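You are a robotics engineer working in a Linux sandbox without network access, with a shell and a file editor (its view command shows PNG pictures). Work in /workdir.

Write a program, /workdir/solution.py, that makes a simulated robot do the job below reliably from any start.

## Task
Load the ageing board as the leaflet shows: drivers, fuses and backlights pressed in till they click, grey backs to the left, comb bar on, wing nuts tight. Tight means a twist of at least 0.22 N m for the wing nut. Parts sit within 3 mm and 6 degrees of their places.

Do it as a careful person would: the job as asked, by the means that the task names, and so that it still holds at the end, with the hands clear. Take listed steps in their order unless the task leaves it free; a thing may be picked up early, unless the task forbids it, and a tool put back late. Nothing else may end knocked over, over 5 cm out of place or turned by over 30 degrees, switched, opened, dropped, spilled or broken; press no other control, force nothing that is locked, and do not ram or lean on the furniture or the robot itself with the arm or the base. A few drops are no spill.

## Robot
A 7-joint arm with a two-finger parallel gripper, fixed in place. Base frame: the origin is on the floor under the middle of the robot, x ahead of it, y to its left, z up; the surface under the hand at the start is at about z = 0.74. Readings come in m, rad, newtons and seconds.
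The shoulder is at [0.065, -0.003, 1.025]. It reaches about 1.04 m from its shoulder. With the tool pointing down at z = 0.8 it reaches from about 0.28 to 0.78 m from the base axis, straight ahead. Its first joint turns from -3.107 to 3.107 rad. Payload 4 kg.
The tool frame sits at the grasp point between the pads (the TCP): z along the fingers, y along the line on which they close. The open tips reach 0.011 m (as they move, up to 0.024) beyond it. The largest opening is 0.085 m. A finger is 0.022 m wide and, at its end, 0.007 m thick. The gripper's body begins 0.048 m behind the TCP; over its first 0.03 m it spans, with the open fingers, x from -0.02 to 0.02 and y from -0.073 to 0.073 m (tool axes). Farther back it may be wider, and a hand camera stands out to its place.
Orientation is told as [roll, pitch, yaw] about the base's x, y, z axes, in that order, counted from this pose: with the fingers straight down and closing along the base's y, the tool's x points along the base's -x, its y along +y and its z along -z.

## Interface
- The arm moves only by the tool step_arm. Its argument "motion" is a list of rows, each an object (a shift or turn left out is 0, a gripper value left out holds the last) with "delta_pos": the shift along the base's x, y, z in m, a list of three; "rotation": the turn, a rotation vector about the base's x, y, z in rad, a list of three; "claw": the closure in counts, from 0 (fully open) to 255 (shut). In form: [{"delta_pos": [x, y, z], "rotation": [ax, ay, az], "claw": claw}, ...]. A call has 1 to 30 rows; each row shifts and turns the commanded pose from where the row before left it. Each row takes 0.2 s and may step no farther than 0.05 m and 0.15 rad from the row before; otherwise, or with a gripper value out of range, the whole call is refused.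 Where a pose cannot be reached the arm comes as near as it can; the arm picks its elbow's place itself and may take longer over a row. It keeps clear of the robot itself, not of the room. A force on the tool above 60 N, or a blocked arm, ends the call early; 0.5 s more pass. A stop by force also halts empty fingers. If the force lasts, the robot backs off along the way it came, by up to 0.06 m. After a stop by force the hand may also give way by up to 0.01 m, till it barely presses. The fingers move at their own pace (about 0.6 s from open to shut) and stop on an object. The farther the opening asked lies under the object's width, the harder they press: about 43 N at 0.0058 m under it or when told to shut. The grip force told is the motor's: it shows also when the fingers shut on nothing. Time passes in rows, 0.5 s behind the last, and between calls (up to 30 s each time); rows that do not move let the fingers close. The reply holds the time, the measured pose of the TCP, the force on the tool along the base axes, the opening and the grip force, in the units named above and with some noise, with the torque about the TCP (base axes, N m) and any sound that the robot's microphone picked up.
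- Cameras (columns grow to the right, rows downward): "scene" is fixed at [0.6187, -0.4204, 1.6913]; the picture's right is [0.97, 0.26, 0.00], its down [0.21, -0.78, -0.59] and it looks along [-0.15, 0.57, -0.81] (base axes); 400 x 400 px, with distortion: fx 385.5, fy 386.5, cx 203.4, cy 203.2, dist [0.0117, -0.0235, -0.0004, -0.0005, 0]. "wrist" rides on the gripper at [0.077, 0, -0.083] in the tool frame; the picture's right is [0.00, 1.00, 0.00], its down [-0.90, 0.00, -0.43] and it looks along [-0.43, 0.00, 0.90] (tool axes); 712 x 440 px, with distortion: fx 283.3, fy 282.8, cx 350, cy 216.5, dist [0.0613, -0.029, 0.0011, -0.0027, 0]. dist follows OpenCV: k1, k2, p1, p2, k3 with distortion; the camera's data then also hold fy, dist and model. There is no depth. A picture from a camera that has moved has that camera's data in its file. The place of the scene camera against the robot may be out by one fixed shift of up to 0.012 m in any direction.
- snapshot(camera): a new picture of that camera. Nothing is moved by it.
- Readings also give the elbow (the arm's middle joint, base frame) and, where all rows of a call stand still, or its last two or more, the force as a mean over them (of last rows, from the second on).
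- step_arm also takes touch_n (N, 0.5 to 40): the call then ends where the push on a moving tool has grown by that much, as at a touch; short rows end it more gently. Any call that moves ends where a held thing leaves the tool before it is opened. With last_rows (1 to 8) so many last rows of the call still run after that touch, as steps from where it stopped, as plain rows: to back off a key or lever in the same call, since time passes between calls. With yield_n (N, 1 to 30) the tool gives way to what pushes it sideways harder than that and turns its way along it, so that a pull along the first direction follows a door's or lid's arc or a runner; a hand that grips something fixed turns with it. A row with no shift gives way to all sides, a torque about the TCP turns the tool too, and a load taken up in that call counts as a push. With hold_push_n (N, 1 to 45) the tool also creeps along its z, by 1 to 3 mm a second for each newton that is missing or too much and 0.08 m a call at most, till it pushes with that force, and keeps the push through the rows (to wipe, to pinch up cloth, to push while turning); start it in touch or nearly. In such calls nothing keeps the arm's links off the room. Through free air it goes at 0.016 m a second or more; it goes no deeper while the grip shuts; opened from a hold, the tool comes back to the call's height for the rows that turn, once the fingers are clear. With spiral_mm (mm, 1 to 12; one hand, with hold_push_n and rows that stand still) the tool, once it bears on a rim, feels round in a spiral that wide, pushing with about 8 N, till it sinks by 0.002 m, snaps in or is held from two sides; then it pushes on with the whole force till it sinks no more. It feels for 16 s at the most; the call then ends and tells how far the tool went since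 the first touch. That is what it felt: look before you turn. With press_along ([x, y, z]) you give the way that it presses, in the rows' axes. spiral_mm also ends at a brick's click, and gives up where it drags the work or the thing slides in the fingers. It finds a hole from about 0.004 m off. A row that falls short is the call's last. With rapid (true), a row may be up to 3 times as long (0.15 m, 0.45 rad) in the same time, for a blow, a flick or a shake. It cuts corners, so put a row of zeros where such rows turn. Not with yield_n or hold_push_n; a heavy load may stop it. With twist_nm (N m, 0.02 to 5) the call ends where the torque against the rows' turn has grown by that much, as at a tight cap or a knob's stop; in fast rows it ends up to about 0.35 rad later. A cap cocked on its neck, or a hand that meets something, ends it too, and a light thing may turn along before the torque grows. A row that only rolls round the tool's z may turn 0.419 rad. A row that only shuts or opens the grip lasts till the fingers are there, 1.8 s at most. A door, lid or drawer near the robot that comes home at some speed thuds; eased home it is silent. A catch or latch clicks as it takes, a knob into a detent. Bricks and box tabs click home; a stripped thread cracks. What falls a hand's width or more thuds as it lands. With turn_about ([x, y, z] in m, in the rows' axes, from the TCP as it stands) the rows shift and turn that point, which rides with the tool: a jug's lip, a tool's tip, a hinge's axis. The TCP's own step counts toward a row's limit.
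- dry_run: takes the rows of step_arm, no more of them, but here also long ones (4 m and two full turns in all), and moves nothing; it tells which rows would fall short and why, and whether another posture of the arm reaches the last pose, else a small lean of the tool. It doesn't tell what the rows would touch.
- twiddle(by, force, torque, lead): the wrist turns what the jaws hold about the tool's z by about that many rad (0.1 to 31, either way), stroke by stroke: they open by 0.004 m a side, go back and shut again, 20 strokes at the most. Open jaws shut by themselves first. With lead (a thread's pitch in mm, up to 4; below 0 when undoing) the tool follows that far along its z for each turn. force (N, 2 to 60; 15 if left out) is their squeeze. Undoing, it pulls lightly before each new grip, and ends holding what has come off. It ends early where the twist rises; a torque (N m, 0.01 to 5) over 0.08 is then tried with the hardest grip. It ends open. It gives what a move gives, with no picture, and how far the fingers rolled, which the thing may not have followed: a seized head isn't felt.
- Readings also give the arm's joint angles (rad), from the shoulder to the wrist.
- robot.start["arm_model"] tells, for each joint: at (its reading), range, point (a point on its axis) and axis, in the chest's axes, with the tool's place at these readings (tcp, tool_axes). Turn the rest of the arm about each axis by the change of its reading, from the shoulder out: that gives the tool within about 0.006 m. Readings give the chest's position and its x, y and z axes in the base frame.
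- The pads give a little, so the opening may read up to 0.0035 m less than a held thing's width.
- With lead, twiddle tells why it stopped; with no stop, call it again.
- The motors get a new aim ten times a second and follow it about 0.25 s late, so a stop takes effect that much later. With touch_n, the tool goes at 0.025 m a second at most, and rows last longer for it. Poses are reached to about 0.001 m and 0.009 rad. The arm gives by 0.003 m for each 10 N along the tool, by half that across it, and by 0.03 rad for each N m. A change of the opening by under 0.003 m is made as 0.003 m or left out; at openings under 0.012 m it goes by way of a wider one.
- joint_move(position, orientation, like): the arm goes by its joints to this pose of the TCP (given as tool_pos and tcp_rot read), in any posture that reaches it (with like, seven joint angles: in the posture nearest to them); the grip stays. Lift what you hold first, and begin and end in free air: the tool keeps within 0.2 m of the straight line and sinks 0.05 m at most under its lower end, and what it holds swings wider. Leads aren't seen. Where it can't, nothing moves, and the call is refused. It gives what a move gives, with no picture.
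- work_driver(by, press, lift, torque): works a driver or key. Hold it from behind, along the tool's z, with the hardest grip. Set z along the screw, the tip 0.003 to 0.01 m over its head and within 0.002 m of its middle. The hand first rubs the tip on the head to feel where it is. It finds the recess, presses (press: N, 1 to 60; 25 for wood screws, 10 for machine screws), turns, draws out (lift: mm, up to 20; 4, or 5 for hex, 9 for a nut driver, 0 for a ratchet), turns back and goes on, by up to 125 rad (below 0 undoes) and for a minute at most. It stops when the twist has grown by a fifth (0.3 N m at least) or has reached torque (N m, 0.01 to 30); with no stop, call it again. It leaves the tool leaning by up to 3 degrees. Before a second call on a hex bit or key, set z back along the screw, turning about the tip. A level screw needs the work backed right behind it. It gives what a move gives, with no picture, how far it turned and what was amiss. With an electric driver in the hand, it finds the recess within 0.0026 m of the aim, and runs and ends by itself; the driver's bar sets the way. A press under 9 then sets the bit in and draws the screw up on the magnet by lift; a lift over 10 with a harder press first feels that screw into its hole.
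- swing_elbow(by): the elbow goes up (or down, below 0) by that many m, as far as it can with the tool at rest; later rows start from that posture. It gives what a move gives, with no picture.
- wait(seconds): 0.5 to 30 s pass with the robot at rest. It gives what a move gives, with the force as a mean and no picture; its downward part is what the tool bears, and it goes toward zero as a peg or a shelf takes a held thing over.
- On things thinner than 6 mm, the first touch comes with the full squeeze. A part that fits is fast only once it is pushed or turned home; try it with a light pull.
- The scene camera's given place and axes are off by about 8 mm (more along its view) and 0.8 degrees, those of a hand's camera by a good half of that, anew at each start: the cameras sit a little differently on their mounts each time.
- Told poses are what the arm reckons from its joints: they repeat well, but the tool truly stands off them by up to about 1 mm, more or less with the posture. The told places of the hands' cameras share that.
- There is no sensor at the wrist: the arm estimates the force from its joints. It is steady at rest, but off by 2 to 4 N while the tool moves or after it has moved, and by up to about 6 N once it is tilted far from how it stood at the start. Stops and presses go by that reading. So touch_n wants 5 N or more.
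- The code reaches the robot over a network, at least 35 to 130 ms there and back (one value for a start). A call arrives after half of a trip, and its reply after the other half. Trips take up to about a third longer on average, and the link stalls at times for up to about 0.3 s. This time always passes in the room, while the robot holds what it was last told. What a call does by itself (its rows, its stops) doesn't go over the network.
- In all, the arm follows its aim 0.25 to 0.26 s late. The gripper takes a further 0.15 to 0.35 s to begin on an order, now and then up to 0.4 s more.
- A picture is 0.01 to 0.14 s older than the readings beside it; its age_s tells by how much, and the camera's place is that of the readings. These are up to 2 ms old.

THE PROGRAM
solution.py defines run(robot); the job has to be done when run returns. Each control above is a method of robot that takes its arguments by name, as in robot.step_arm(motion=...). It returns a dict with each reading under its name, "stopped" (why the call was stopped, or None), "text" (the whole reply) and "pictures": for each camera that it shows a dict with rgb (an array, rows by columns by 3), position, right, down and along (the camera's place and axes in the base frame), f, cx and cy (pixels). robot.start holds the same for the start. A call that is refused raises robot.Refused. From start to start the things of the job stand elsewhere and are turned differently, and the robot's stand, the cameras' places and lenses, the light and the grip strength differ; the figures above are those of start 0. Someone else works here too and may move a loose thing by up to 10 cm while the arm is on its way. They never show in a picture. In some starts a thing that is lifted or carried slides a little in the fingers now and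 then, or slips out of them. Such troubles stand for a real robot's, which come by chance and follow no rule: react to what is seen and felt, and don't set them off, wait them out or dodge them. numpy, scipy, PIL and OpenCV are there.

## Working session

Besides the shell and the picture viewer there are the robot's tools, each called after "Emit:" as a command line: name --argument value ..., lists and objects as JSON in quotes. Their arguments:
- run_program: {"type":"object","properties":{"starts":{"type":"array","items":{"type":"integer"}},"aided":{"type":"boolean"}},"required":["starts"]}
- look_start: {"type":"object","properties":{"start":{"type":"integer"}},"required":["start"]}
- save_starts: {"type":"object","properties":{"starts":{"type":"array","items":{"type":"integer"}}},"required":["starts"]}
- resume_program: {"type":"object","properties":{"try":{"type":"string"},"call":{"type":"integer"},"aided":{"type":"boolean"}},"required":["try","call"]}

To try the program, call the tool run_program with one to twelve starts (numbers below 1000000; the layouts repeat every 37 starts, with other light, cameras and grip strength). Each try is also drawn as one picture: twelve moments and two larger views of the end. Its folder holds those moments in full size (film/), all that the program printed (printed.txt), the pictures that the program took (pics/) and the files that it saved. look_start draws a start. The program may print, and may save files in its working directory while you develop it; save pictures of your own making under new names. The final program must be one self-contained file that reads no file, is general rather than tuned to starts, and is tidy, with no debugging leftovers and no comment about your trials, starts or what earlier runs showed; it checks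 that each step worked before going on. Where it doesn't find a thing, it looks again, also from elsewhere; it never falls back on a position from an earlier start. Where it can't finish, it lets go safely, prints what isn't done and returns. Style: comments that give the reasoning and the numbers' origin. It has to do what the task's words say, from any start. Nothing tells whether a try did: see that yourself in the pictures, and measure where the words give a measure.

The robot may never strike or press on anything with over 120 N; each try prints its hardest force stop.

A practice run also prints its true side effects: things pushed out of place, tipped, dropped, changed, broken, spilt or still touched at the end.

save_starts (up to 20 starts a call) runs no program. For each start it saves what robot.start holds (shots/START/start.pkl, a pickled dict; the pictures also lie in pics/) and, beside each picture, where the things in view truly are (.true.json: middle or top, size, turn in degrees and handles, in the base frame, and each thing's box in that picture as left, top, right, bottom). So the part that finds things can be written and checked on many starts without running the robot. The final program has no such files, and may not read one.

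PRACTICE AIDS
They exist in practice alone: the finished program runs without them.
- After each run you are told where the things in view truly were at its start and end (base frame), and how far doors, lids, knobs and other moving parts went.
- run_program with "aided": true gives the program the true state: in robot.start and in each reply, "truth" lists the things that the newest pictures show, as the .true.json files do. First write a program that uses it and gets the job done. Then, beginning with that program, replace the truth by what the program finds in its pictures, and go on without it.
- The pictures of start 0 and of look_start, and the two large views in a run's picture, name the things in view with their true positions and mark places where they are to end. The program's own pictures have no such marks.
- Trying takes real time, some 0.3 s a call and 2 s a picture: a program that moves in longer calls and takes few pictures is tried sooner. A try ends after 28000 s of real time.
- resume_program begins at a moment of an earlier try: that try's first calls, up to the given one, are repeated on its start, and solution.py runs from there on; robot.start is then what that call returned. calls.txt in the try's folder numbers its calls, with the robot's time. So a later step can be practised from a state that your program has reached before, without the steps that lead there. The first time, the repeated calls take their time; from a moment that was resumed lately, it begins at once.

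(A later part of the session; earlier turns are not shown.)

```bash
cd /workdir && cat src/50_bench.py
```

```text
# ---------------------------------------------------------------- what is where

# Colours after balancing a picture so that the table top shows as TABLE_COLOUR.
TABLE_COLOUR, BROWN, PRINT_GREEN = np.array([[46, 100, 88], [128, 104, 82], [50, 118, 72]], float)
PAINTS = {"white": (1, 1, 1), "green": (0.48, 1, 0.48), "orange": (1, 0.6, 0.16),
          "purple": (0.62, 0.36, 1), "blue": (0.25, 0.45, 1)}


def colour_scores(rgb):
    """How near each colour is in hue to each of PAINTS, as cosines."""
    rgb = np.asarray(rgb) / (np.linalg.norm(rgb, axis=-1, keepdims=True) + 1e-6)
    return rgb @ np.array([unit(paint) for paint in PAINTS.values()]).T


def lamp_colour(rgb):
    return COLOURS[colour_scores(rgb)[:3].argmax()]


def colour_at(views, points, screens=Boxes.around()):
    """The median colour of some points over the views that show them; black if none does."""
    seen = []
    for view in views:
        px = view.pixels(points)
        shown = view.sees(px) & ~blocked(view.pose.p, points, (view.hand + screens).planes())
        seen.extend(view.sample(px[None], view.rgb)[0][shown])
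    return np.median(seen, axis=0) if seen else np.zeros(3)


def disc(diameter):
    return cv2.getStructuringElement(cv2.MORPH_ELLIPSE, (int(diameter) | 1,) * 2)


def grid(frame, half_x, half_y, cell):
    """A table of points on the frame's level plane."""
    x, y = np.meshgrid(np.arange(-half_x, half_x, cell), np.arange(-half_y, half_y, cell))
    return frame(np.dstack([x, y, 0 * x]))


def coverage(views, points, test):
    """For each point the share of the views showing it in which its colour passes the test."""
    passed, shown = np.zeros((2, *points.shape[:2]), np.float32)
    for view in views:
        clear = view.filled.copy()
        view.paint(clear, view.hand.corners(), 0)
        px = view.pixels(points)
        clear = view.sample(px, clear, cv2.INTER_NEAREST)
        passed += clear * test(*view.sample(px, view.rgb).transpose(2, 0, 1))
        shown += clear
    return passed / np.maximum(shown, 1)


def find_patch(cover, points, inside, outside, yaws):
    """Slides and turns a stencil over the map, for the most cover inside and the least outside.

    inside and outside are lists of solids seen from above. Returns the stencil's pose and the
    mean cover inside less that outside.
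    """
    step, best = points[0, 1] - points[0, 0], (-1.0, None)
    cell, size = np.linalg.norm(step), np.abs(np.vstack(outside)).max() * 1.42
    x, y = np.meshgrid(*[np.arange(-int(size / cell), int(size / cell) + 1) * cell] * 2)
    spots = np.column_stack([x.ravel(), y.ravel(), 0 * x.ravel()])
    for yaw in yaws:
        inner, outer = (Boxes.around(*solids).grown(UP).at(flat_pose((0, 0, 0), yaw - bearing(step))).holds(spots)
                        for solids in (inside, outside))
        outer &= ~inner
        stencil = (inner / inner.sum() - outer / outer.sum()).reshape(x.shape).astype(np.float32)
        _, score, _, (col, row) = cv2.minMaxLoc(cv2.filter2D(cover, -1, stencil, borderType=cv2.BORDER_CONSTANT))
        if score > best[0]:
            best = score, flat_pose(points[row, col], yaw)
    return best[1], best[0]


def with_rim(solid):
    """A solid's corners pushed 20 mm outwards."""
    return solid + np.sign(solid) * 20 * MM


class Bench:
    """The places of the fixtures and the parts, and the specks: small cells in which something
    lies that has not been recognised yet."""

    CELL = 2 * MM
    STRANGE = 26        # grey levels; a bare top's grain and mottling stay under this

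    def __init__(self):
        self.table = 0.74       # the task's figure, until the board has been measured
        self.board = self.plate = self.rack = self.leaflet = None
        self.parts, self.zone_colours = [], ()
        self.specks, self.speck_colours = np.zeros((0, 3)), np.zeros(0, int)
        self.rim = None         # the table's edge, as rows (normal, offset)

    # Finding the fixtures.

    def find_board(self, views):
        """The print is greener than the table and has less blue in it."""
        points = grid(flat_pose([*views[0].pose.p[:2], self.table + BOARD_HEIGHT * MM]), 0.8, 0.8, 5 * MM)
        cover = coverage(views, points, lambda r, g, b: (g > 1.2 * r) & (b < 0.76 * g))
        guess, score = find_patch(cover, points, [PRINT], [with_rim(PRINT)], np.arange(0, 180, 3) * DEG)
        if score < 0.35:
            return False
        fits = [fit_pose(views, BOARD.model, guess @ side, (10, 10, 4), (0.3, 0.3, 3), (8, 6, 4, 3, 2))
                for side in EITHER_WAY]
        self.board, share = max(fits, key=lambda f: f[1])
        return share > 0.4

    def find_surroundings(self, views):
        """The table's edge, the two brown plates and the leaflet, which stand about square to the board."""
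        points = grid(flat_pose([*self.board.p[:2], self.table], bearing(self.board.x)), 0.8, 0.5, 4 * MM)
        teal = coverage(views, points, lambda r, g, b: (g > 1.3 * r) & (b > 0.7 * g) & (g > 30)) > 0.7
        _, patches = cv2.connectedComponents(cv2.morphologyEx(teal.astype(np.uint8), cv2.MORPH_OPEN, disc(5)))
        self.rim = ConvexHull(points[patches == np.bincount(patches[patches > 0]).argmax(), :2]).equations
        inland = self.inland(points) > 0.01
        yaws = bearing(self.board.x) + np.arange(-24, 25, 3) * DEG
        brown = inland * coverage(views, points, lambda r, g, b: (r > 1.08 * g) & (g > 1.05 * b))
        purple = coverage(views, points + 15 * MM * UP, lambda r, g, b: (b > 1.5 * g) & (r > 1.2 * g))
        plates = []
        for _ in range(2):
            pose, score = find_patch(brown, points, [PLATE_TOP], [with_rim(PLATE_TOP)], yaws)
            if score < 0.3:
                return False
            near = span(points - pose.p) < 0.16
            brown[near] = 0
            plates.append((purple[near].sum(), pose))
        (_, self.rack), (_, self.plate) = sorted(plates, key=lambda p: p[0])       # the fuses are on the plate
        pale = inland * coverage(views, points, lambda r, g, b: (r > 0.8 * g) & (b > 0.8 * g))
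        self.leaflet, score = find_patch(pale, points, [box((-211, 211), (0, 60), (0, 1))],
                                         [box((-241, 241), (-30, 30), (0, 1))], yaws)
        return score > 0.3 and self.fit_surroundings(views, (16, 12, 8, 5, 3))

    def fit_surroundings(self, views, reaches):
        shares = []
        for name, model, z in (("plate", PLATE.model, PLATE_HEIGHT), ("rack", RACK.model, PLATE_HEIGHT),
                               ("leaflet", LEAFLET, 0)):
            guess = getattr(self, name)
            pose, share = fit_pose(views, model, guess.raised(self.table + z * MM - guess.p[2]),
                                   (15, 15, 0.5), (0.05, 0.05, 4), reaches, spacing=6)
            setattr(self, name, pose)
            shares.append(share)
        return min(shares) > 0.1

    def calibrate(self, views, height_error):
        """Fits the board's pose together with the true seat of the camera on the hand, which is
        some 5 mm and half a degree from the told one. Returns that correction."""
        def place(x, k):
            # Moving the camera comes to the same as moving the board the other way.
            return views[k].pose @ (views[k].told @ Pose().nudged(x[:6])).inv() @ self.board.nudged(x[6:])

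        sigma = [*mm(6, 6, 6), 0.01, 0.01, 0.01, *mm(10, 10, height_error), 0.002, 0.002, 0.03]
        x, share = fit(views, BOARD.model, place, sigma, (12, 10, 8, 6, 4, 3, 2, 2), spacing=6)
        if share < 0.5:
            raise Trouble("the board does not look the same from all sides")
        self.board, mount = self.board.nudged(x[6:]), Pose().nudged(x[:6])
        self.table = self.board.p[2] - BOARD_HEIGHT * MM
        for view in views:
            view.pose = view.told @ mount
        return mount

    def take_stock(self, views):
        """Reads the zones' colours, and lists the parts. Those in holders are placed by their holders."""
        stripes = [colour_scores(colour_at(views, self.board(mm(*[(x + d, -9.1, 0) for d in (-20, 0, 20)]))))
                   for x in ZONES]
        order = max(itertools.permutations(range(3)), key=lambda o: sum(s[k] for s, k in zip(stripes, o)))
        self.zone_colours = [COLOURS[k] for k in order]
        self.parts = [Part(FUSE, "purple", self.plate @ pose) for pose in FUSE_SEATS]
        self.parts += [Part(TUBE, "white", self.plate @ pose) for pose in TUBE_SEATS]
        cards = [Part(CARD, None, self.rack @ pose) for pose in CARD_SEATS]
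        screens = Boxes.join(CARD.boxes.at(card.pose) for card in cards)
        for card in cards:
            # The front is more colourful than the grey back, or, if it is white, half as bright again.
            faces = [colour_at(views, card.pose(mm(*[(x, y, 70) for x in (-8, 0, 8)])), screens) for y in (-2, 2)]
            front = np.argmax([face.max() + np.ptp(face) for face in faces])
            card.colour, card.pose = lamp_colour(faces[front]), card.pose @ EITHER_WAY[front]
        self.parts += cards + [Part(BAR, "blue")] + [Part(DRIVER, colour) for colour in COLOURS[::-1]]
        self.parts += [Part(NUT, "white") for _ in STUDS]

    # The room that things take up.

    def inland(self, points):
        """How far inside the table's edge each point lies."""
        return -(points[..., :2] @ self.rim[:, :2].T + self.rim[:, 2]).max(-1)

    def tops(self):
        """The boxes that parts can lie on."""
        return Boxes.join([PLATE.base.at(self.plate), RACK.base.at(self.rack), BOARD.base.at(self.board)])

    def height_under(self, points):
        """The height of the table, plate or board under each point."""
        heights, tops = np.full(len(points), self.table), self.tops()
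        for k, pose in enumerate((self.plate, self.rack, self.board)):
            heights[tops[[k]].grown(UP).holds(points)] = pose.p[2]
        return heights

    def under(self, point):
        return np.append(point[:2], self.height_under(point[None]))

    def laid_flat(self, kind, pose):
        """The pose with the part flat on the top under it, if it is within 6 degrees and 4 mm of that."""
        face = np.rint(pose.R[2] * 0.503)       # the part's axis that is within 6 degrees of upright
        if face.any() and (face[2] < 1 or not kind.clicks):
            flat = kind.resting(turn(turn_onto(pose.R @ face, UP)) @ pose.R, self.under(pose(kind.middle)))
            if np.linalg.norm(flat(kind.middle) - pose(kind.middle)) < 4 * MM:
                return flat
        return None

    def placed(self, but=None):
        """The boxes of the parts whose places are known, but for one."""
        return Boxes.join(p.kind.boxes.at(p.pose) for p in self.parts if p.pose and p is not but)

    def known(self, but=None):
        """The boxes of everything recognised that stands on the tops, but for one part."""
        return Boxes.join([BOARD.fittings.at(self.board), PLATE.fittings.at(self.plate), RACK.fittings.at(self.rack),
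                           LEAFLET_BOXES.at(self.leaflet), self.placed(but)])

    def layer(self, height):
        """A box over the whole table, so many mm high."""
        return Boxes.around(box((-2000, 2000), (-2000, 2000), (-50, height))).at(flat_pose(UP * self.table))

    def obstacles(self, but=None, margin=1.5 * MM):
        """What the hand must keep out of. A speck counts as 16 mm high, like a lying nut."""
        if self.leaflet is None:
            return self.layer(280)      # until the leaflet is found, it may be anywhere
        low = self.specks[self.specks[:, 2] < self.table + 0.01]        # those on the board are mostly glare
        specks = Boxes(low + 8 * MM * UP, np.tile(np.eye(3), (len(low), 1, 1)), np.tile(mm(1, 1, 8), (len(low), 1)))
        return (self.layer(0) + self.tops()).grown(0.3 * MM) + (self.known(but) + specks).grown(margin)

    # Finding loose things.

    def strangeness(self, view, px, covers):
        """For a table of pixels: how far the view's colour there is from that of the bare top in any
        light (NaN where `covers` are in the way), that colour, and whether the top is the board's print."""
        top = view.filled.copy()
        view.paint(top, self.tops().corners()[:2], 2, rim=4)
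        view.paint(top, self.tops().corners()[2:], 0)
        view.paint(top, [self.board(PRINT)], 3)
        view.paint(top, (covers + view.hand).corners(), 0)
        top = view.sample(px, top * view.filled, cv2.INTER_NEAREST)
        rgb = view.sample(px, view.rgb)
        off = [np.linalg.norm(rgb - np.clip(rgb @ bare / (bare @ bare), 0, 1.35)[..., None] * bare, axis=2)
               for bare in (TABLE_COLOUR, BROWN, PRINT_GREEN)]       # shadows darken without limit
        # An edge of a brown plate shows a mixture of the two colours.
        return np.choose(top, [np.nan, *off, np.abs(rgb @ unit(np.cross(TABLE_COLOUR, BROWN)))]), rgb, top == 3

    def evidence(self, view, part):
        """A picture of the evidence for the part: 1 where its colour shows and no known thing accounts for
        that, -1 where a bare top shows, and in between where the part could be behind something."""
        image, px = np.full(view.shape, -1, np.float32), np.dstack(np.indices(view.shape)[::-1])
        view.paint(image, self.known().corners(), -0.3, rim=-0.3)
        for colour in sorted(part.colours, key="white".__ne__):
            covers = [p.kind.boxes.at(p.pose) for p in self.parts if p.pose and colour in p.colours]
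            covers += [Boxes.around(s).at(self.board) for s, c in zip(STRIPES, self.zone_colours) if c == colour]
            covers += [BOARD.fittings[len(SOCKETS):].at(self.board)] * (colour == "white")
            off, rgb, _ = self.strangeness(view, px, Boxes.join(covers + [LEAFLET_BOXES.at(self.leaflet)]))
            image[np.isnan(off) & (image < 0)] = 0
            # Glare turns a colour towards white, so each colour but white is given a lead.
            scores = colour_scores(rgb) + 0.03 * (np.array(list(PAINTS)) == colour) * (colour != "white")
            image[(off > self.STRANGE) & (scores.argmax(-1) == list(PAINTS).index(colour))] = 1
        return cv2.GaussianBlur(image, (0, 0), 1)

    def support(self, views, images, part, pose):
        """The mean evidence on the part's body in this pose, over what the views would show of it.
        It is -1 for a pose that is sunk into a top or into another part, or hangs in the air."""
        kind, known, corners = part.kind, self.known(but=part).near(pose.p, 0.2), pose(part.kind.corners)
        clearance, boxes = (corners[:, 2] - self.table).min(), kind.boxes.at(pose)
        if (clearance < -3.5 * MM or self.tops().grown(-3.5 * MM).holds(corners).any()
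                or boxes.grown(-4 * MM).meets(self.placed(but=part).grown(-4 * MM))
                or clearance > 3 * MM and not boxes.grown(3 * MM).meets(known + self.tops())):
            return -1.0
        points, total, count = pose(kind.skin), 0.0, 1.0
        for view, image in zip(views, images):
            px = view.pixels(points)
            weights = np.maximum(kind.normals @ pose.R.T @ unit(view.pose.p - pose.p), 0) * view.sees(px)
            weights *= ~blocked(view.pose.p, points, (view.hand + known).planes())
            total, count = total + weights @ view.sample(px[None], image)[0], count + weights.sum()
        return total / count

    def tumbled(self, views, images, part, point):
        """Poses at any tilt, best first, in which the part's body covers the most evidence in all views.
        Each starts in a spot near the point that shows the part's colour from all sides, and climbs
        from there by random steps."""
        kind, chance = part.kind, np.random.default_rng(0)
        spots = (grid(flat_pose([*point[:2], self.table]), 0.11, 0.11, 3 * MM).reshape(-1, 1, 3)
                 + np.arange(0, 0.12, 3 * MM)[:, None] * UP)
        odds = np.mean([view.sample(view.pixels(spots), image) for view, image in zip(views, images)], axis=0)
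        odds *= (odds > 0.5) & (self.inland(spots) > 0) & (spots[..., 2] >= self.height_under(spots[:, 0])[:, None])
        if np.count_nonzero(odds) < 4:
            return []

        def covered(p, R):
            points, normals = p[:, None] + (kind.skin - kind.middle) @ R.swapaxes(1, 2), kind.normals @ R.swapaxes(1, 2)
            return sum((np.maximum(normals @ unit(view.pose.p - point), 0)
                        * view.sample(view.pixels(points), image)).sum(1) for view, image in zip(views, images))

        p = chance.choice(spots.reshape(-1, 3), 240, p=(odds ** 6).ravel() / (odds ** 6).sum())
        R = Rotation.from_quat(chance.normal(size=(len(p), 4))).as_matrix()
        score = covered(p, R)
        for scale in np.geomspace(1, 0.05, 200):
            step = scale * chance.normal(size=(len(p), 6)) * chance.random((len(p), 1))
            q, S = p + 0.4 * kind.radius * step[:, :3], Rotation.from_rotvec(step[:, 3:]).as_matrix() @ R
            new = covered(q, S)
            gain = new > score
            p[gain], R[gain], score[gain] = q[gain], S[gain], new[gain]
        return [pose_with(R[k], kind.middle, p[k]) for k in np.argsort(-score)]

    def map_specks(self, views, frame, half_x, half_y):
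        """Renews the specks in a rectangle. Glare wanders from view to view and things do not,
        so a cell holds something only if it looks strange in over two thirds of the views of it."""
        points = grid(frame, half_x, half_y, self.CELL)
        points[..., 2] = self.height_under(points.reshape(-1, 3)).reshape(points.shape[:2])
        covers = self.known() + Boxes.around(*STRIPES).at(self.board)
        off, rgb, on_print = map(np.array, zip(*(self.strangeness(view, view.pixels(points + 7 * MM * UP), covers)
                                                 for view in views)))
        off[on_print != (points[..., 2] > self.table + 15 * MM)] = np.nan
        count = (~np.isnan(off)).sum(0)
        seen = (count >= 2) & (self.inland(points) > 25 * MM)
        pick = np.argsort(off, axis=0)[(count // 3,) + tuple(np.indices(count.shape))]       # NaN sorts last
        off = np.where(seen, np.take_along_axis(off, pick[None], 0)[0], 0).astype(np.float32)
        # What glare is left is wider than any part.
        strange = cv2.morphologyEx(off, cv2.MORPH_TOPHAT, disc(48 * MM / self.CELL)) > self.STRANGE
        rows, cols = (2 * k for k in np.nonzero(strange[::2, ::2]))
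        cells = np.rint((frame.inv()(self.specks)[:, :2] + [half_x, half_y]) / self.CELL).astype(int)
        within = ((cells >= 0) & (cells < seen.shape[::-1])).all(1)
        self.keep_specks(~(within & seen[cells[:, 1] * within, cells[:, 0] * within]))
        self.specks = np.vstack([self.specks, points[rows, cols]])
        self.speck_colours = np.append(self.speck_colours, colour_scores(rgb[pick[rows, cols], rows, cols]).argmax(1))

    def keep_specks(self, which):
        self.specks, self.speck_colours = self.specks[which], self.speck_colours[which]

    def enter(self, part, pose):
        """Notes where a part is. The specks on it and in a 7 mm fringe of blur are explained by it."""
        part.pose, part.measured = pose, True
        self.keep_specks(~part.kind.boxes.at(pose).grown(7 * MM).holds(self.specks + 7 * MM * UP))

    def heaps(self, part):
        """Groups of specks that have the part's colour and are no wider than it, the fullest first."""
        left = self.specks[np.isin(self.speck_colours, [list(PAINTS).index(c) for c in part.colours])]
        heaps = []
        while len(left):
            near = span(left[:, None] - left) < part.kind.radius + 3 * MM
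            middle = left[near[near.sum(1).argmax()]].mean(0)
            taken = span(left - middle) < part.kind.radius + 5 * MM
            heaps.append(left[taken])
            left = left[~taken]
        return [heap for heap in heaps if len(heap) >= 3]

    def empty_holders(self, part):
        """The poses in which the part could stand in a holder."""
        poses = {FUSE: [self.plate @ pose for pose in FUSE_SEATS],
                 CARD: [self.rack @ pose @ side for pose in CARD_SEATS for side in EITHER_WAY]}
        others = self.placed(but=part).grown(2 * MM)
        return [pose for pose in poses.get(part.kind, ())
                if not any(part.kind.boxes.at(pose.raised(height)).meets(others) for height in (0, 0.012, 0.024))]

    def free_spots(self, part, goal):
        """Seven places on the bare table with room round them, near the part's way to the goal and where
        the arm moves most freely, 0.58 m from its base."""
        points = grid(flat_pose(UP * self.table), 0.8, 0.8, 0.02).reshape(-1, 3)
        points = points[(np.abs(span(points) - 0.58) < 0.2) & (self.inland(points) > part.kind.radius + 0.05)]
        room = np.minimum((self.known(part) + self.tops()).distance(points),
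                          span(points[:, None] - self.specks).min(1, initial=1)) - part.kind.radius
        worth = (np.minimum(room, 0.06) - 0.15 * np.abs(span(points) - 0.58)
                 - 0.04 * (span(points - part.middle) + span(points - goal)))
        spots = []
        for k in np.argsort(-worth):
            if room[k] > 0.012 and len(spots) < 7 and all(span(points[k] - spot) > 0.09 for spot in spots):
                spots.append(points[k])
        return spots
```

```bash
cd /workdir && cat src/60_plan.py
```

```text
# ---------------------------------------------------------------- ways and grasps

HOVER = 0.035       # the hand takes its last picture this far over a grasp


class Mover:
    """Takes the hand, and what it holds, from pose to pose without touching anything."""

    def __init__(self, arm, bench):
        self.arm, self.bench = arm, bench

    def possible(self, pose, hand, obstacles, strain=0.6):
        """Whether the arm reaches the pose without much strain, and it and `hand` are clear there."""
        kinematics = self.arm.kinematics
        return (kinematics.strain(pose.p, pose.R) < strain
                and not (hand.at(pose) + kinematics.forearm(pose)).meets(obstacles))

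    def ways(self, start, goal, hand, floor, strain=2.5):
        """Sweeps from over the start to over the goal that go no higher than they must, nor lower than
        `floor` over the table. They keep 12 mm from all that is known, and from a layer of 22 mm on the
        table, where someone may have put something. Nothing overhangs, so higher is always clear too."""
        obstacles = (self.bench.obstacles(margin=0) + self.bench.layer(22)).grown(12 * MM)
        start, goal = (p.raised(max(0, self.bench.table + floor - p.p[2])) for p in (start, goal))
        for bulge in (0, -0.08, 0.08, -0.16, 0.16):
            poses = sweep(start, goal, bulge)
            lifts = [bisect.bisect(range(40), False, key=lambda cm: not hand.at(p.raised(cm / 100)).meets(obstacles))
                     if hand.at(p).meets(obstacles) else 0 for p in poses]
            # The arm lags by over a row and cuts corners, so it rises three poses early and sinks as late.
            poses = [p.raised(cm / 100) for p, cm in zip(poses, maximum_filter1d(lifts, 7))]
            if not strain or all(self.possible(p, hand, obstacles, strain) for p in poses[::-2]):
                yield poses

    def best_way(self, start, goal, hand, load, **options):
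        """The first way there is, or, with a part in the hand, the one on which a fall does least harm:
        the further it falls the further it bounces, in among the fixtures or over the table's edge."""
        def harm(way):
            points = np.array([pose(load.p[0]) for pose in way])
            fall, among = points[:, 2] - self.bench.table, self.bench.height_under(points) > self.bench.table
            return (fall + 0.1 * among + 10 * np.maximum(0.04 + 0.6 * fall - self.bench.inland(points), 0)).sum()

        for floor in (0, 0.15, 0.3):
            ways = self.ways(start, goal, hand, floor, **options)
            if way := min(ways, key=harm, default=None) if len(load.p) else next(ways, None):
                return way
        return None

    def unwind(self):
        """Goes by the joints into an easy posture, high over everything. With the hand leaning
        50 degrees out there the wrist is nearly straight, so it can flip back without a wide swing."""
        arm, out = self.arm, level(self.arm.aim.p)
        with contextlib.suppress(Trouble):      # a twisted arm may not get all the way
            arm.move(arm.aim.raised(max(0, self.bench.table + 0.35 - arm.aim.p[2])))
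        pose = Pose(0.7 * out + UP * (self.bench.table + 0.42), hand_axes(out, 50 * DEG))
        arm.joint_move(pose, arm.joints)
        arm.joint_move(pose, arm.kinematics.angles(pose.p, pose.R))

    def go(self, goal, opening=None, load=Boxes.around()):
        arm = self.arm
        arm.raise_elbow()
        if arm.twisted:
            self.unwind()
        hand = hand_boxes(arm.width) + hand_boxes(opening or arm.width) + load
        # If there is no direct way, the hand goes by way of an easy pose half way round. On the way
        # there the strain only gets less.
        out = level(level(arm.aim.p) + level(goal.p))
        easy = Pose(0.5 * out + UP * (self.bench.table + 0.12), hand_axes(out))
        ways = [self.best_way(arm.aim, goal, hand, load)]
        if ways[0] is None:
            ways = [self.best_way(arm.aim, easy, hand, load, strain=None), self.best_way(easy, goal, hand, load)]
        if None in ways:
            raise Trouble("there is no clear way for the hand")
        for way in ways:
            if way[0].p[2] > arm.aim.p[2] + MM:
                arm.move(way[0])
            for leg in np.array_split(np.arange(1, len(way)), (len(way) + 10) // 12):
                arm.move(*(way[k] for k in leg), opening=opening)
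                arm.raise_elbow()
        if arm.aim.p[2] > goal.p[2] + 2 * MM:
            arm.move(goal, step=0.03)

    def rise(self):
        """Draws the fingers up from where they are, by more than the deepest holder's 25 mm."""
        self.arm.move(backed(self.arm.aim, HOVER), step=0.013)

    def tip_poses(self, place, part=None):
        """The poses, the easiest first, with the shut finger tips on a place (a pose) of the part."""
        obstacles = self.bench.obstacles(but=part)
        for lean, yaws in ((0, (0, 90, 180, 270)), *((lean, range(15, 360, 30)) for lean in (0, 25, -25, 45))):
            tips = place.p + UP * 11 * MM * abs(np.sin(lean * DEG))     # a leaning tip touches with its corner
            tools = [pose_with(hand_axes(heading(bearing(place.y) + yaw * DEG), lean * DEG), UP * tip_reach(0), tips)
                     for yaw in yaws]
            for tool in sorted(tools, key=lambda t: self.arm.kinematics.strain(t.p, t.R)):
                if self.possible(tool.raised(2 * MM), hand_boxes(MM), obstacles):
                    yield tool

    def lower_tips(self, tool, scope):
        """Lowers the shut finger tips from `scope` above the pose to `scope` below it. Returns how far
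        above it they met something."""
        self.go(tool.raised(scope + 0.01), MM)
        return self.arm.lower(tool.p[2] - scope, 7) - scope

    def touch(self, place, scope, part=None):
        for tool in self.tip_poses(place, part):
            return self.lower_tips(tool, scope)
        raise Trouble("there is no room for the finger tips")


# hand: the tool's pose in the part's frame. axis: the part's direction that closing turns square to
# the pads. opening: of the fingers before and after the grip. depth: how far inside its rim the
# worse pad bears on the part.
Grasp = namedtuple("Grasp", "cost hand axis width opening depth")
LEANS = np.arange(-40, 66, 5) * DEG     # with more the camera (below 0) or the wrist would touch the table
SHIFTS = [(aside, up) for aside in (0, -4, 4, -8, 8, -12, 12) for up in (0, 2.5, 5)] + [(0, 8), (-6, 8), (6, 8)]


def closing_lines(kind, pose, axis):
    """The lines to close along for a grip, each with the part's direction that ends up on it, and
    how far the part is askew then. A slight tilt is ignored. A part with thin edges that has
    rolled over onto one of them is also taken with level fingers, and friction holds it askew."""
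    for own in np.unique(np.round([s * twin.R @ axis for twin in kind.twins for s in (1, -1)], 6) + 0.0, axis=0):
        y = pose.R @ own
        if abs(y[2]) < np.sin(50 * DEG):
            yield y if abs(y[2]) > 0.08 else level(y), own, 0
        if axis is EX and kind in (NUT, CARD) and 0.08 < abs(y[2]) < 0.5:
            yield level(y), level(y) @ pose.R, y[2]


def pad_depth(kind, faces, hand, width):
    """How far inside its rim the worse pad bears on its face of the part. It is 0 if that is
    under 1.5 mm, where a pad rides over the edge, or if more of the hand touches the part."""
    seen, boxes = hand.inv(), hand_boxes(width)
    depth = min(np.minimum(11 * MM - np.abs(x), tip_reach(width) - z).max(initial=0)
                for x, _, z in (seen(face).T for face in faces))
    part = kind.boxes.at(seen)
    bad = depth < 1.5 * MM or boxes[:8].grown(-0.7 * MM * EY).meets(part) or boxes[8:].meets(part.grown(2 * MM))
    return 0 if bad else depth


def grasps_of(kind, pose, floor, grips, shifts):
    """The grasps of a part that lies in this pose on a top at the height `floor`: each grip at
    each lean, and shifted aside and upwards by each pair of `shifts` (mm)."""
    for rank, (axis, thickness, point, bite) in enumerate(grips):
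        centre = pose(point)
        bite = min(bite, centre[2] - floor - 0.6 * MM)
        for y, square, skew in closing_lines(kind, pose, axis):
            width = np.ptp(kind.corners @ square) if skew else thickness
            faces = [kind.shell[np.abs((kind.shell - point) @ square - side * width) < 0.7 * MM] for side in (0.5, -0.5)]
            for lean in LEANS:
                R = hand_axes(np.cross(y, -UP), lean)
                R = turn(turn_onto(R[:, 1], y)) @ R
                # A leaning pad (22 mm wide) holds with its lower corner, which goes `bite` deep.
                sin = abs(np.sin(lean))
                x = max(0, 11 * MM - bite * sin) * min(1, 2 * sin)
                reach = (bite - (11 * MM - x) * sin) / np.cos(lean)
                tool = pose_with(R, [-np.sign(lean) * x, 0, tip_reach(width) - reach], centre)
                ways = np.array([level(np.cross(y, UP)), rising(tool)]) * MM
                for aside, up in shifts:
                    hand = pose.inv() @ tool.shifted([aside, up] @ ways)
                    depth = pad_depth(kind, faces, hand, width)
                    if depth:
                        cost = 0.8 * min(rank, 2) + 4 * skew ** 2 + (3.5 * MM / depth) ** 2 + 0.08 * (abs(aside) + up)
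                        yield Grasp(cost, hand, square, width, max(width + 5.5 * MM, 14 * MM), depth)


@functools.cache
def resting_grasps(kind, way):
    return list(grasps_of(kind, kind.resting(kind.lies[way], np.zeros(3)), 0, kind.grips, SHIFTS[:15]))


class Planner:
    """Finds how to take a part and where to put it, so that it gets to its slot in the end.

    The fingers close along a level line, and the hand leans about that line. A part that lies
    on its side is taken with a lean one way and stood up with a lean the other way. If that
    cannot be done in one go, the part is first put on a free spot or in an empty holder.
    """

    REGRASP = 1.5       # the cost of one more grasp; a hand that leans by 70 degrees costs as much
    DETOUR = 2          # the cost of carrying the part a metre further

    def __init__(self, mover, part, home):
        self.mover, self.bench, self.part, self.kind, self.home = mover, mover.bench, part, part.kind, home
        self.obstacles = self.bench.obstacles(but=part)

    def spots(self):
        return self.bench.free_spots(self.part, self.home.p)

    def works(self, grasp, pose):
        """Whether the hand can be in this grasp of the part at this pose, and can rise from there."""
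        tool, hand = pose @ grasp.hand, hand_boxes(grasp.opening) + hand_boxes(grasp.width)
        return (self.mover.possible(tool, hand, self.obstacles)
                and not hand.at(backed(tool, 0.015)).meets(self.obstacles)
                and self.mover.possible(backed(tool, 0.035).raised(0.065), hand, self.obstacles, 1.5))

    def efforts(self, grasps, poses):
        """For each pose of the part and each grasp a quick figure that is least with the fingers down
        and the arm at ease; infinite if it is out of the question."""
        axes, points = np.array([g.hand.R for g in grasps]), np.array([g.hand.p for g in grasps])
        corners = np.array([g.hand(hand_boxes(g.opening)[[0, 4, 9, 10]].corners().reshape(-1, 3)) for g in grasps])
        efforts = np.full((len(poses), len(grasps)), np.inf)
        for row, pose in zip(efforts, poses):
            x, y, z = (pose.R[2] @ axes).T
            lean = np.arctan2(x, -z)
            k = np.flatnonzero((np.abs(y) < 0.77) & (np.abs(lean - LEANS.mean()) < 58 * DEG))
            k = k[(corners[k] @ pose.R[2]).min(1) + pose.p[2] > self.bench.table]
            if len(k):
                strain = self.mover.arm.kinematics.strain(pose(points[k]), pose.R @ axes[k])
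                row[k] = np.where(strain < 0.6, lean[k] ** 2 + 8 * y[k] ** 2 + 2 * strain, np.inf)
        return efforts

    def stages(self):
        """Where the part can be put in between: the pose it then rests in, the number of that way
        of lying, and the poses to let it go in, each with a cost."""
        kind = self.kind
        for spot, (way, rest) in itertools.product(self.spots, enumerate(kind.rests)):
            upright = rest[2, 2] > 0.99
            # A nut tips over only at 44 degrees, so it falls onto its foot from 28; on its side it may roll.
            tilts = {0: 0} if kind is not NUT else {0: 0, 15: 0.2, 28: 0.6} if upright else {0: 1.5}
            tilts.update({-tilt: cost for tilt, cost in tilts.items()})
            for yaw in range(0, 360 // len(kind.twins) if upright else 360, 30):
                R = turn(UP * (bearing(spot) + yaw * DEG)) @ rest
                # Where the finger tips stand out under the part, it may fall the last 3 mm.
                yield kind.resting(R, spot), way, [(kind.resting(R @ turn(EX * tilt * DEG), spot + 3 * MM * UP), cost)
                                                   for tilt, cost in tilts.items()]
        for pose in self.bench.empty_holders(self.part):
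            yield pose, len(kind.lies) - 1, [(pose, 0.5)]

    def search(self, own, stages):
        """The cheapest way home by the stages: its cost, its first grasp and the pose that this leads to.
        The costs are the quick figures; only the grasps of the way that looks best are tested in full."""
        kind, home = self.kind, len(stages) + 1
        sets = [own] + [resting_grasps(kind, way) for way in range(len(kind.lies) * bool(stages))]
        grasps, owner = sum(sets, []), np.repeat(np.arange(len(sets)), [len(s) for s in sets])
        starts = [self.part.pose] + [rest for rest, _, _ in stages]
        take = self.efforts(grasps, starts) + [g.cost for g in grasps]
        take[owner != np.array([[0]] + [[way + 1] for _, way, _ in stages])] = np.inf
        # Each end is a pose to take the part to, the number of the start that follows, and a cost.
        ends = [(self.home @ twin, home, 0) for twin in kind.twins]
        ends += [(pose @ twin, k + 1, cost + self.REGRASP) for k, (_, _, releases) in enumerate(stages)
                 for pose, cost in releases for twin in kind.twins]
        # As a last resort a part that is propped up goes to a free spot as it is, and lies down there.
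        if stages and not self.bench.laid_flat(kind, starts[0]) and not self.part.seated:
            ends += [(kind.resting(turn(UP * yaw * DEG) @ starts[0].R, spot).raised(4 * MM), home, 15)
                     for spot in self.spots for yaw in range(0, 360, 60)]
        poses, following, costs = zip(*ends)
        detours = [span(pose.p - starts[0].p) + span(pose.p - self.home.p) - span(starts[0].p - self.home.p)
                   for pose in poses]
        leave = self.efforts(grasps, poses) + (costs + self.DETOUR * np.array(detours))[:, None]
        # A part that is held less than 5 mm deep turns between the pads when it is pressed in.
        leave[:len(kind.twins)] += [np.inf if -g.hand.z[2] < np.cos(kind.slant) else 6 * (kind.clicks and g.depth < 5 * MM)
                                    for g in grasps]
        works = functools.cache(lambda g, pose: self.works(grasps[g], pose))
        while True:
            value = np.append(np.full(home, np.inf), 0)
            for _ in range(4 if stages else 1):
                onward = leave + value[list(following), None]
                value[:home] = (take + onward.min(0)).min(1)
            if value[0] == np.inf:
                return np.inf, None, None
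            start, steps = 0, []
            while start != home and len(steps) < 4:
                best = (take[start] + onward.min(0)).argmin()
                end = onward[:, best].argmin()
                # Each grasp between these two poses that is found wanting is struck out.
                for g in np.argsort(take[start] + leave[end]):
                    if np.isinf(take[start, g] + leave[end, g]):
                        break
                    if not works(g, starts[start]):
                        take[start, g] = np.inf
                    elif not works(g, poses[end]):
                        leave[end, g] = np.inf
                    else:
                        break
                steps.append(np.isfinite(take[start, best] + leave[end, best]) and (grasps[best], poses[end]))
                start = following[end]
            if all(steps):
                return value[0], *steps[0]

    def plan(self, chance):
        """The next grasp and the pose to take the part to, or None. The search widens till it finds
        a cheap way. `chance` (0 or more) shuffles the grasps' order by that much, so that a grasp
        that has failed is not tried for ever."""
        kind, pose, floor = self.kind, self.part.pose, self.bench.under(self.part.middle)[2]
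        for grips, shifts, staged, cheap in ((kind.grips, SHIFTS[:2], False, 2.5), (kind.grips, SHIFTS, True, 9),
                                             (kind.grips + kind.spare_grips, SHIFTS, True, np.inf)):
            own = [grasp._replace(cost=grasp.cost + chance * np.random.random())
                   for grasp in grasps_of(kind, pose, floor, grips, shifts) if self.works(grasp, pose)]
            cost, grasp, end = self.search(own, list(self.stages()) if staged else []) if own else (np.inf,) * 3
            if cost < cheap:
                wide = grasp._replace(opening=max(grasp.opening, grasp.width + 10 * MM))
                return wide if self.works(wide, pose) and self.works(wide, end) else grasp, end
        return None

    def drag(self):
        """For a part that cannot be gripped where it lies: the tool's pose for pressing on its top with the
        shut finger tips, and the shift that draws it to the most open place. None if it cannot be done."""
        kind, pose, bench = self.kind, self.part.pose, self.bench
        if self.part.seated or kind is TUBE and pose.tilt < 15 * DEG:
            return None
        things, tops = (boxes.near(self.part.middle, kind.radius + 0.15) for boxes in (bench.known(self.part), bench.tops()))
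        points, solid = pose(kind.shell[::12]), (things + tops).grown(-1.5 * MM)
        shifts = {}
        for way in map(heading, np.arange(0, 360, 15) * DEG):
            # It slides till more of it runs into something; a little further, that may turn it aside.
            free = next((d for d in np.arange(0, 0.1, 3 * MM)
                         if solid.holds(points + d * way).sum() > solid.holds(points).sum() + 2), 0.1)
            for distance in {min(free + 0.01, limit) for limit in (0.03, 0.06, 0.1)}:
                end = points + min(distance, free) * way
                if free > 4 * MM and bench.inland(points + distance * way).min() > min(bench.inland(points).min(), 0.06):
                    room = np.minimum(things.distance(end), 0.04).mean() + np.minimum(tops.distance(end), 0.02).mean()
                    shifts[room - 0.1 * abs(span(end.mean(0)) - 0.58) + 0.004 * np.random.random()] = distance * way
        places, long_way = [], pose.R[:, np.ptp(kind.corners, axis=0).argmax()]
        for spot in (self.part.middle + share * kind.radius * long_way for share in (0, 0.55, -0.55)):
            top = points[span(points - spot) < 0.014, 2].max()
            places.append(flat_pose([*spot[:2], top], bearing(long_way)))
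        tools = [tool for place in places for tool in self.mover.tip_poses(place, self.part)]
        for worth, tool in itertools.product(sorted(shifts, reverse=True), tools):
            if all(self.mover.possible(tool.shifted(shift).raised(2 * MM), hand_boxes(MM), self.obstacles)
                   for shift in np.linspace(shifts[worth], 0, 10)):
                return tool, shifts[worth]
        return None
```

```bash
cd /workdir && cat src/70_eyes.py
```

```text
# ---------------------------------------------------------------- looking

class Eyes:
    """Takes pictures with the hand camera, and finds and measures things in them."""

    # Sight lines in the tool frame that pass the open fingers: one for a single picture, and three
    # that are about 45 degrees apart for measuring in depth.
    AHEAD = [unit([-0.2, 0, 1])]
    TRIPLE = [unit([0.05, 0.45, 1]), unit([-0.5, 0, 1]), unit([0.05, -0.45, 1])]
    # Points to look at (board frame) that cover the table as far as the arm reaches.
    SURVEY = [(-0.3, -0.12), (-0.5, 0), (-0.25, 0.1), (0, 0.1), (0, -0.12), (0.22, -0.12), (0.22, 0.12),
              (0.42, 0.12), (0.42, -0.12)]

    def __init__(self, mover):
        self.mover, self.arm, self.bench = mover, mover.arm, mover.bench
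        self.mount, self.gain = Pose(), np.ones(3)

    def shoot(self):
        """A picture, balanced by the table top: exposure and colour cast change between pictures."""
        picture = self.arm.robot.snapshot(camera="wrist")["pictures"]["wrist"]
        colours = np.asarray(picture["rgb"], float)[::3, ::3, :3].reshape(-1, 3)
        r, g, b = (colours * self.gain).T
        teal = (g > 1.5 * r) & (b > 0.72 * g) & (b < 1.1 * g) & (g > 25)
        if teal.mean() > 0.04:
            self.gain = TABLE_COLOUR / np.median(colours[teal], axis=0)
        return View(picture, hand_boxes(self.arm.width)[:9].at(self.arm.pose), self.gain, self.mount)

    def viewpoints(self, point, lines, heights, sides=(0, 40, -40, 80, -80, 120, -120),
                   leans=(15, 25, 35, 45, 5, -10), part=None):
        """Poses, all turned alike, from which the camera sees the point along each of the lines.
        Poses with something else in the way are taken only if there are no others."""
        obstacles, hand = self.bench.obstacles(margin=0).grown(12 * MM), hand_boxes(FULL_OPEN)
        screens = self.bench.known(but=part).grown(6 * MM) if self.bench.leaflet else Boxes.around()
        screens = screens[screens.p[:, 2] + screens.extent()[:, 2] > point[2] + 0.04].planes()
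        for hidden, height, side, lean in itertools.product((0, 1, 3), heights, sides, leans):
            R = hand_axes(heading(bearing(point) + side * DEG), lean * DEG)
            eyes = [point + sight * height / sight[2] for sight in lines @ R.T]
            poses = [pose_with(R, CAMERA, eye) for eye in eyes]
            if (sum(blocked(eye, point[None], screens)[0] for eye in eyes) <= hidden
                    and all(self.mover.possible(pose, hand, obstacles) for pose in poses)):
                return poses
        return []

    def look(self, point, lines, heights, **options):
        views = []
        for pose in self.viewpoints(point, lines, heights, **options):
            with contextlib.suppress(Trouble):      # the other pictures may do
                self.mover.go(pose, FULL_OPEN)
                views.append(self.shoot())
        return views

    def scan(self, height, shift=(0, 0)):
        """Pictures from all over the table."""
        return [view for x, y in self.SURVEY for view in
                self.look(self.bench.board([x + shift[0], y + shift[1], -0.02]), self.AHEAD, [height, 0.42])]

    def map_table(self, views):
        self.bench.map_specks(views, flat_pose(self.bench.board.p, bearing(self.bench.board.x)), 0.7, 0.4)

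    def feel_board(self):
        """Pictures can hardly tell a lower board from a camera that sits lower on the hand, so the
        board's height is taken from a light touch on a bare part of it."""
        bench = self.bench
        rise = self.mover.touch(bench.board @ flat_pose(mm(0, -15, 0)), 6 * MM)
        self.mover.rise()
        if abs(rise) < 5 * MM:
            bench.board = bench.board.raised(rise)
        return abs(rise) < 5 * MM

    def survey(self):
        """Finds the fixtures, calibrates the camera on the board, and maps the loose things."""
        arm, bench = self.arm, self.bench
        arm.move(arm.aim.raised(max(0, bench.table + 0.4 - arm.aim.p[2])), opening=FULL_OPEN)
        high, = self.viewpoints(np.array([0.55, 0.1, bench.table]), self.AHEAD, [0.55])
        arm.joint_move(high, arm.kinematics.angles(high.p, high.R))
        views = [self.shoot()]
        others = [(0.5, -0.3), (0.35, 0.45), (0.6, 0.2)]
        while not bench.find_board(views[-1:]):
            if not others:
                raise Trouble("the board was not found")
            views += self.look(np.array([*others.pop(), bench.table]), self.AHEAD, [0.5])
        views += self.scan(0.42)
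        if not bench.find_surroundings(views):
            bench.leaflet = None
            views += self.scan(0.48, (-0.1, 0.05))
            if not bench.find_surroundings(views):
                raise Trouble("the parts' holders were not found")
        bench.take_stock(views)
        # The camera's seat shows only between views in which the hand is turned very differently.
        for side, leans in ((-90, (45, 35, 25)), (-90, (-10, 0)), (0, (20,)), (90, (-10, 0)), (90, (45, 35, 25))):
            sides = [(bearing(bench.board.y) - bearing(bench.board.p)) / DEG + side]
            views += self.look(bench.board.p, self.AHEAD, [0.22, 0.26, 0.3], sides=sides, leans=leans)
        self.mount = bench.calibrate(views, 5)
        bench.take_stock(views)
        if self.feel_board():
            self.mount = bench.calibrate(views, 0.02)
        bench.fit_surroundings(views, (8, 5, 3, 2))
        bench.take_stock(views)
        self.map_table(views)

    # Loose parts.

    def match(self, views, images, part, guesses, heap=()):
        """Fits the part's model from each guess, and narrows the guesses down. Returns the best pose
        and its score: the share of its outline that lies on edges, less what the evidence in
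        `images` speaks against it, and less a little for specks of the heap that it leaves unexplained."""
        kind, screens = part.kind, self.bench.known(but=part)
        screens = screens.near(guesses[0].p, 0.2)

        def judged(guess, shift, swing, reaches):
            pose, score = fit_pose(views, kind.model, guess, shift, swing, reaches, kind.middle,
                                   screens=screens, spacing=max(3, 60 * kind.radius))
            # The true pose has a support of 0 (a nut, with its hole) to 1; edges of other things give -0.3 or less.
            score -= np.interp(self.bench.support(views, images, part, pose), (-0.5, -0.1, 0.5), (0.5, 0.1, 0))
            if len(heap):
                score -= 0.5 * (1 - kind.boxes.at(pose).grown(5 * MM).holds(heap + 7 * MM * UP).mean())
            return score, pose

        for keep, *freedom in ((10, (5, 5, 2), (4, 4, 8), (9, 5)), (3, (2, 2, 2), (6, 6, 5), (5, 4, 3)),
                               (1, (1, 1, 1), (3, 3, 3), (3, 2))):
            fits = sorted((judged(guess, *freedom) for guess in guesses), key=lambda f: -f[0])[:keep]
            guesses = [pose for _, pose in fits]
        score, pose = fits[0]
        if kind is TUBE and pose.tilt > 20 * DEG:       # it is round, so its x may as well be level
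            pose = pose.turned(turn_onto(pose.x, level(np.cross(UP, pose.z))), pose.p)
        if kind is CARD and part.likely:
            # Only its tab tells front from back, and that is often hidden; then it faces as it did before.
            score, pose = max((judged(pose @ side, (0.3, 0.3, 0.3), (0.5, 0.5, 0.5), (3, 2)) for side in EITHER_WAY),
                              key=lambda f: f[0] + 0.025 * f[1].y @ part.likely.y)
        # That a part lies flat tells its height and tilt better than the pictures do.
        if flat := self.bench.laid_flat(kind, pose):
            flat_score, flat = judged(flat, (1.5, 1.5, 0.05), (0.05, 0.05, 2), (4, 3, 2))
            if flat_score > score - 0.1:
                return max(score, flat_score), flat
        return score, pose

    def sightings(self, views, part, point):
        """What the views may show at the point, as (score, pose, part); the quickest tests come first."""
        bench, size = self.bench, part.kind.radius + 0.07
        images = functools.cache(lambda some: [bench.evidence(view, some) for view in views])
        if part.likely and span(part.likely(part.kind.middle) - point) < 0.01:
            yield *self.match(views, images(part), part, [part.likely]), part
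        # Any of the missing parts, lying flat on a heap of specks of its colour.
        bench.map_specks(views, flat_pose(point), size, size)
        for other in {(p.kind, p.colour): p for p in [*bench.parts, part] if p.pose is None}.values():
            for heap in [h for h in bench.heaps(other) if span(h.mean(0) - point) < other.kind.radius + 0.01][:1]:
                long_way = bearing(np.linalg.eigh(np.cov(heap[:, :2].T))[1][:, 1])
                guesses = other.kind.lying(bench.under(heap.mean(0)), long_way)
                yield *self.match(views, images(other), other, guesses, heap), other
        # The part itself, further off or propped up on something.
        guesses = bench.tumbled(views, images(part), part, point)[:120]
        if guesses:
            flat = part.kind.lying(bench.under(guesses[0](part.kind.middle)), bearing(guesses[0].z))
            yield *self.match(views, images(part), part, flat + guesses), part

    def examine(self, part, point, side=0):
        """Looks closely at a point where the part may be, and enters whichever missing part is there.
        The right model mostly scores over 0.7 and a wrong one under 0.5; a doubtful case gets a
        second look from another side."""
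        heights, views = np.array([0.17, 0.21, 0.26, 0.32]) + max(0, part.kind.radius - 0.09), []
        for more, enough in ((0, 0.7), (70, 0.55)):
            sides = sorted(range(-120, 121, 40), key=lambda s: abs(wrap((s - side - more) * DEG)))
            views += self.look(point, self.TRIPLE, heights, sides=sides, part=part)
            best = (0, None, None)
            for score, pose, other in self.sightings(views, part, point) if views else ():
                if other.kind is not DRIVER or lamp_colour(colour_at(views, pose([DRIVER.middle]))) == other.colour:
                    best = max(best, (score, other, pose), key=lambda sighting: sighting[0])
                if best[0] > 0.8:
                    break
            score, other, pose = best
            if score > enough:
                return self.bench.enter(other, pose)
            if score < 0.35:
                break
            point = pose(other.kind.middle)

    def find(self, part):
        """Looks for a part where it is likely to be and at specks of its colour; then, from nearer and
        from other places and sides, over the whole table again."""
        for height, shift, side in ((None, None, 0), (0.36, (0.03, 0.03), -70), (0.28, (-0.06, -0.03), 70),
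                                    (0.28, (0.1, 0.08), -30)):
            if part.pose is None and height:
                self.map_table(self.scan(height, shift))
            tried = []
            while part.pose is None and len(tried) < 4:
                points = [heap.mean(0) + 7 * MM * UP for heap in self.bench.heaps(part)]
                if part.likely:
                    points.insert(bool(height), part.likely(part.kind.middle))
                points = [p for p in points if all(span(p - t) > 0.015 for t in tried)]
                if not points:
                    break
                tried.append(points[0])
                self.examine(part, points[0], side)
        return part.pose is not None

    # Measuring from one picture.

    def refit(self, view, part):
        """The part's pose and the share of its outline that the view bears out. One picture tells
        little about depth and tilt, so these are held to what is known; only in its holder may a
        part lean either way on its foot."""
        pivot, axes, swing, leans = part.kind.middle, np.eye(3), (0.3, 0.3, 0.7), (0,)
        if part.kind.play and not part.measured:
            pivot, axes, swing, leans = np.zeros(3), part.pose.R, (part.kind.play / 2, 0.1, 1), (0, -1, 1)
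        return max((fit_pose([view], part.kind.model, part.pose @ Pose(R=turn(EX * lean * part.kind.play * DEG)),
                             (1.5, 1.5, 0.4), swing, (8, 5, 3, 2), pivot, axes, screens=self.bench.known(but=part))
                    for lean in leans), key=lambda f: f[1])

    def confirm(self, part):
        """Whether a part that has just been let go is seen in its pose: from here, or on a closer look."""
        pose, part.measured = part.pose, True
        if self.refit(self.shoot(), part)[1] > 0.4:
            return True
        part.doubt(pose)
        return self.find(part) and np.linalg.norm(part.middle - pose(part.kind.middle)) < 3 * MM

    def board_near(self, view, slot, load):
        """The board's pose as it looks from here. This takes out the arm's own error, which is up
        to 1 mm and changes with its posture."""
        bench = self.bench
        pose, share = fit_pose([view], BOARD.model, bench.board, (1, 1, 0.5), (0.05, 0.05, 0.15), (5, 3, 2),
                               slot.pose.p * [1, 1, 0], screens=load + bench.placed(), spacing=5)
        return pose if share > 0.4 else bench.board

    def in_hand(self, view, kind, held, first, pressed=False):
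        """The held part's pose in the tool frame. It can have slid down between the pads at any time
        since it was taken with the tool at `first`. Only a press can also have pushed it up, or turned
        it between them. The greater the change, the better it has to fit the picture."""
        if kind is BAR:     # its ends are out of view, and its sides alone tell nothing new
            return held
        tool = self.arm.pose
        ups = [rising(tool), tool.R @ first.R.T @ rising(first)]
        ups = [*ups, unit(sum(ups))] if ups[0] @ ups[1] < 0.9 else ups[:1]
        slides = [(0, UP)] + list(itertools.product((3, 6, 9), ups)) + [(-3, ups[0]), (-6, ups[0])] * pressed
        pads, fits = tool([0, 0, tip_reach(self.arm.width) - 5 * MM]), [(0.3, tool @ held)]
        for (slid, up), turned in itertools.product(slides, (0, -7, 7, -14, 14) if pressed else (0,)):
            guess = (tool @ held).shifted(-slid * MM * up).turned(tool.y * turned * DEG, pads)
            pose, share = fit_pose([view], kind.model, guess, (0.8, 0.3, 0.8), (0.4, 2 if turned else 0.8, 0.3),
                                   (4, 3, 2), guess.inv()(pads), tool.R)
            fits.append((share - 0.04 * (slid != 0) - 0.01 * abs(slid) - 0.15 * (turned != 0) - 0.005 * abs(turned), pose))
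        pose = max(fits, key=lambda f: f[0])[1]
        if kind is CARD:        # in the hand its tab shows for certain which way it faces
            (share, _), (other, turned) = (fit_pose([view], kind.model, pose @ side, (0.1,) * 3, (0.1,) * 3, (2,))[::-1]
                                           for side in EITHER_WAY)
            pose = turned if other > max(share + 0.06, 0.8) else pose
        return tool.inv() @ pose
```

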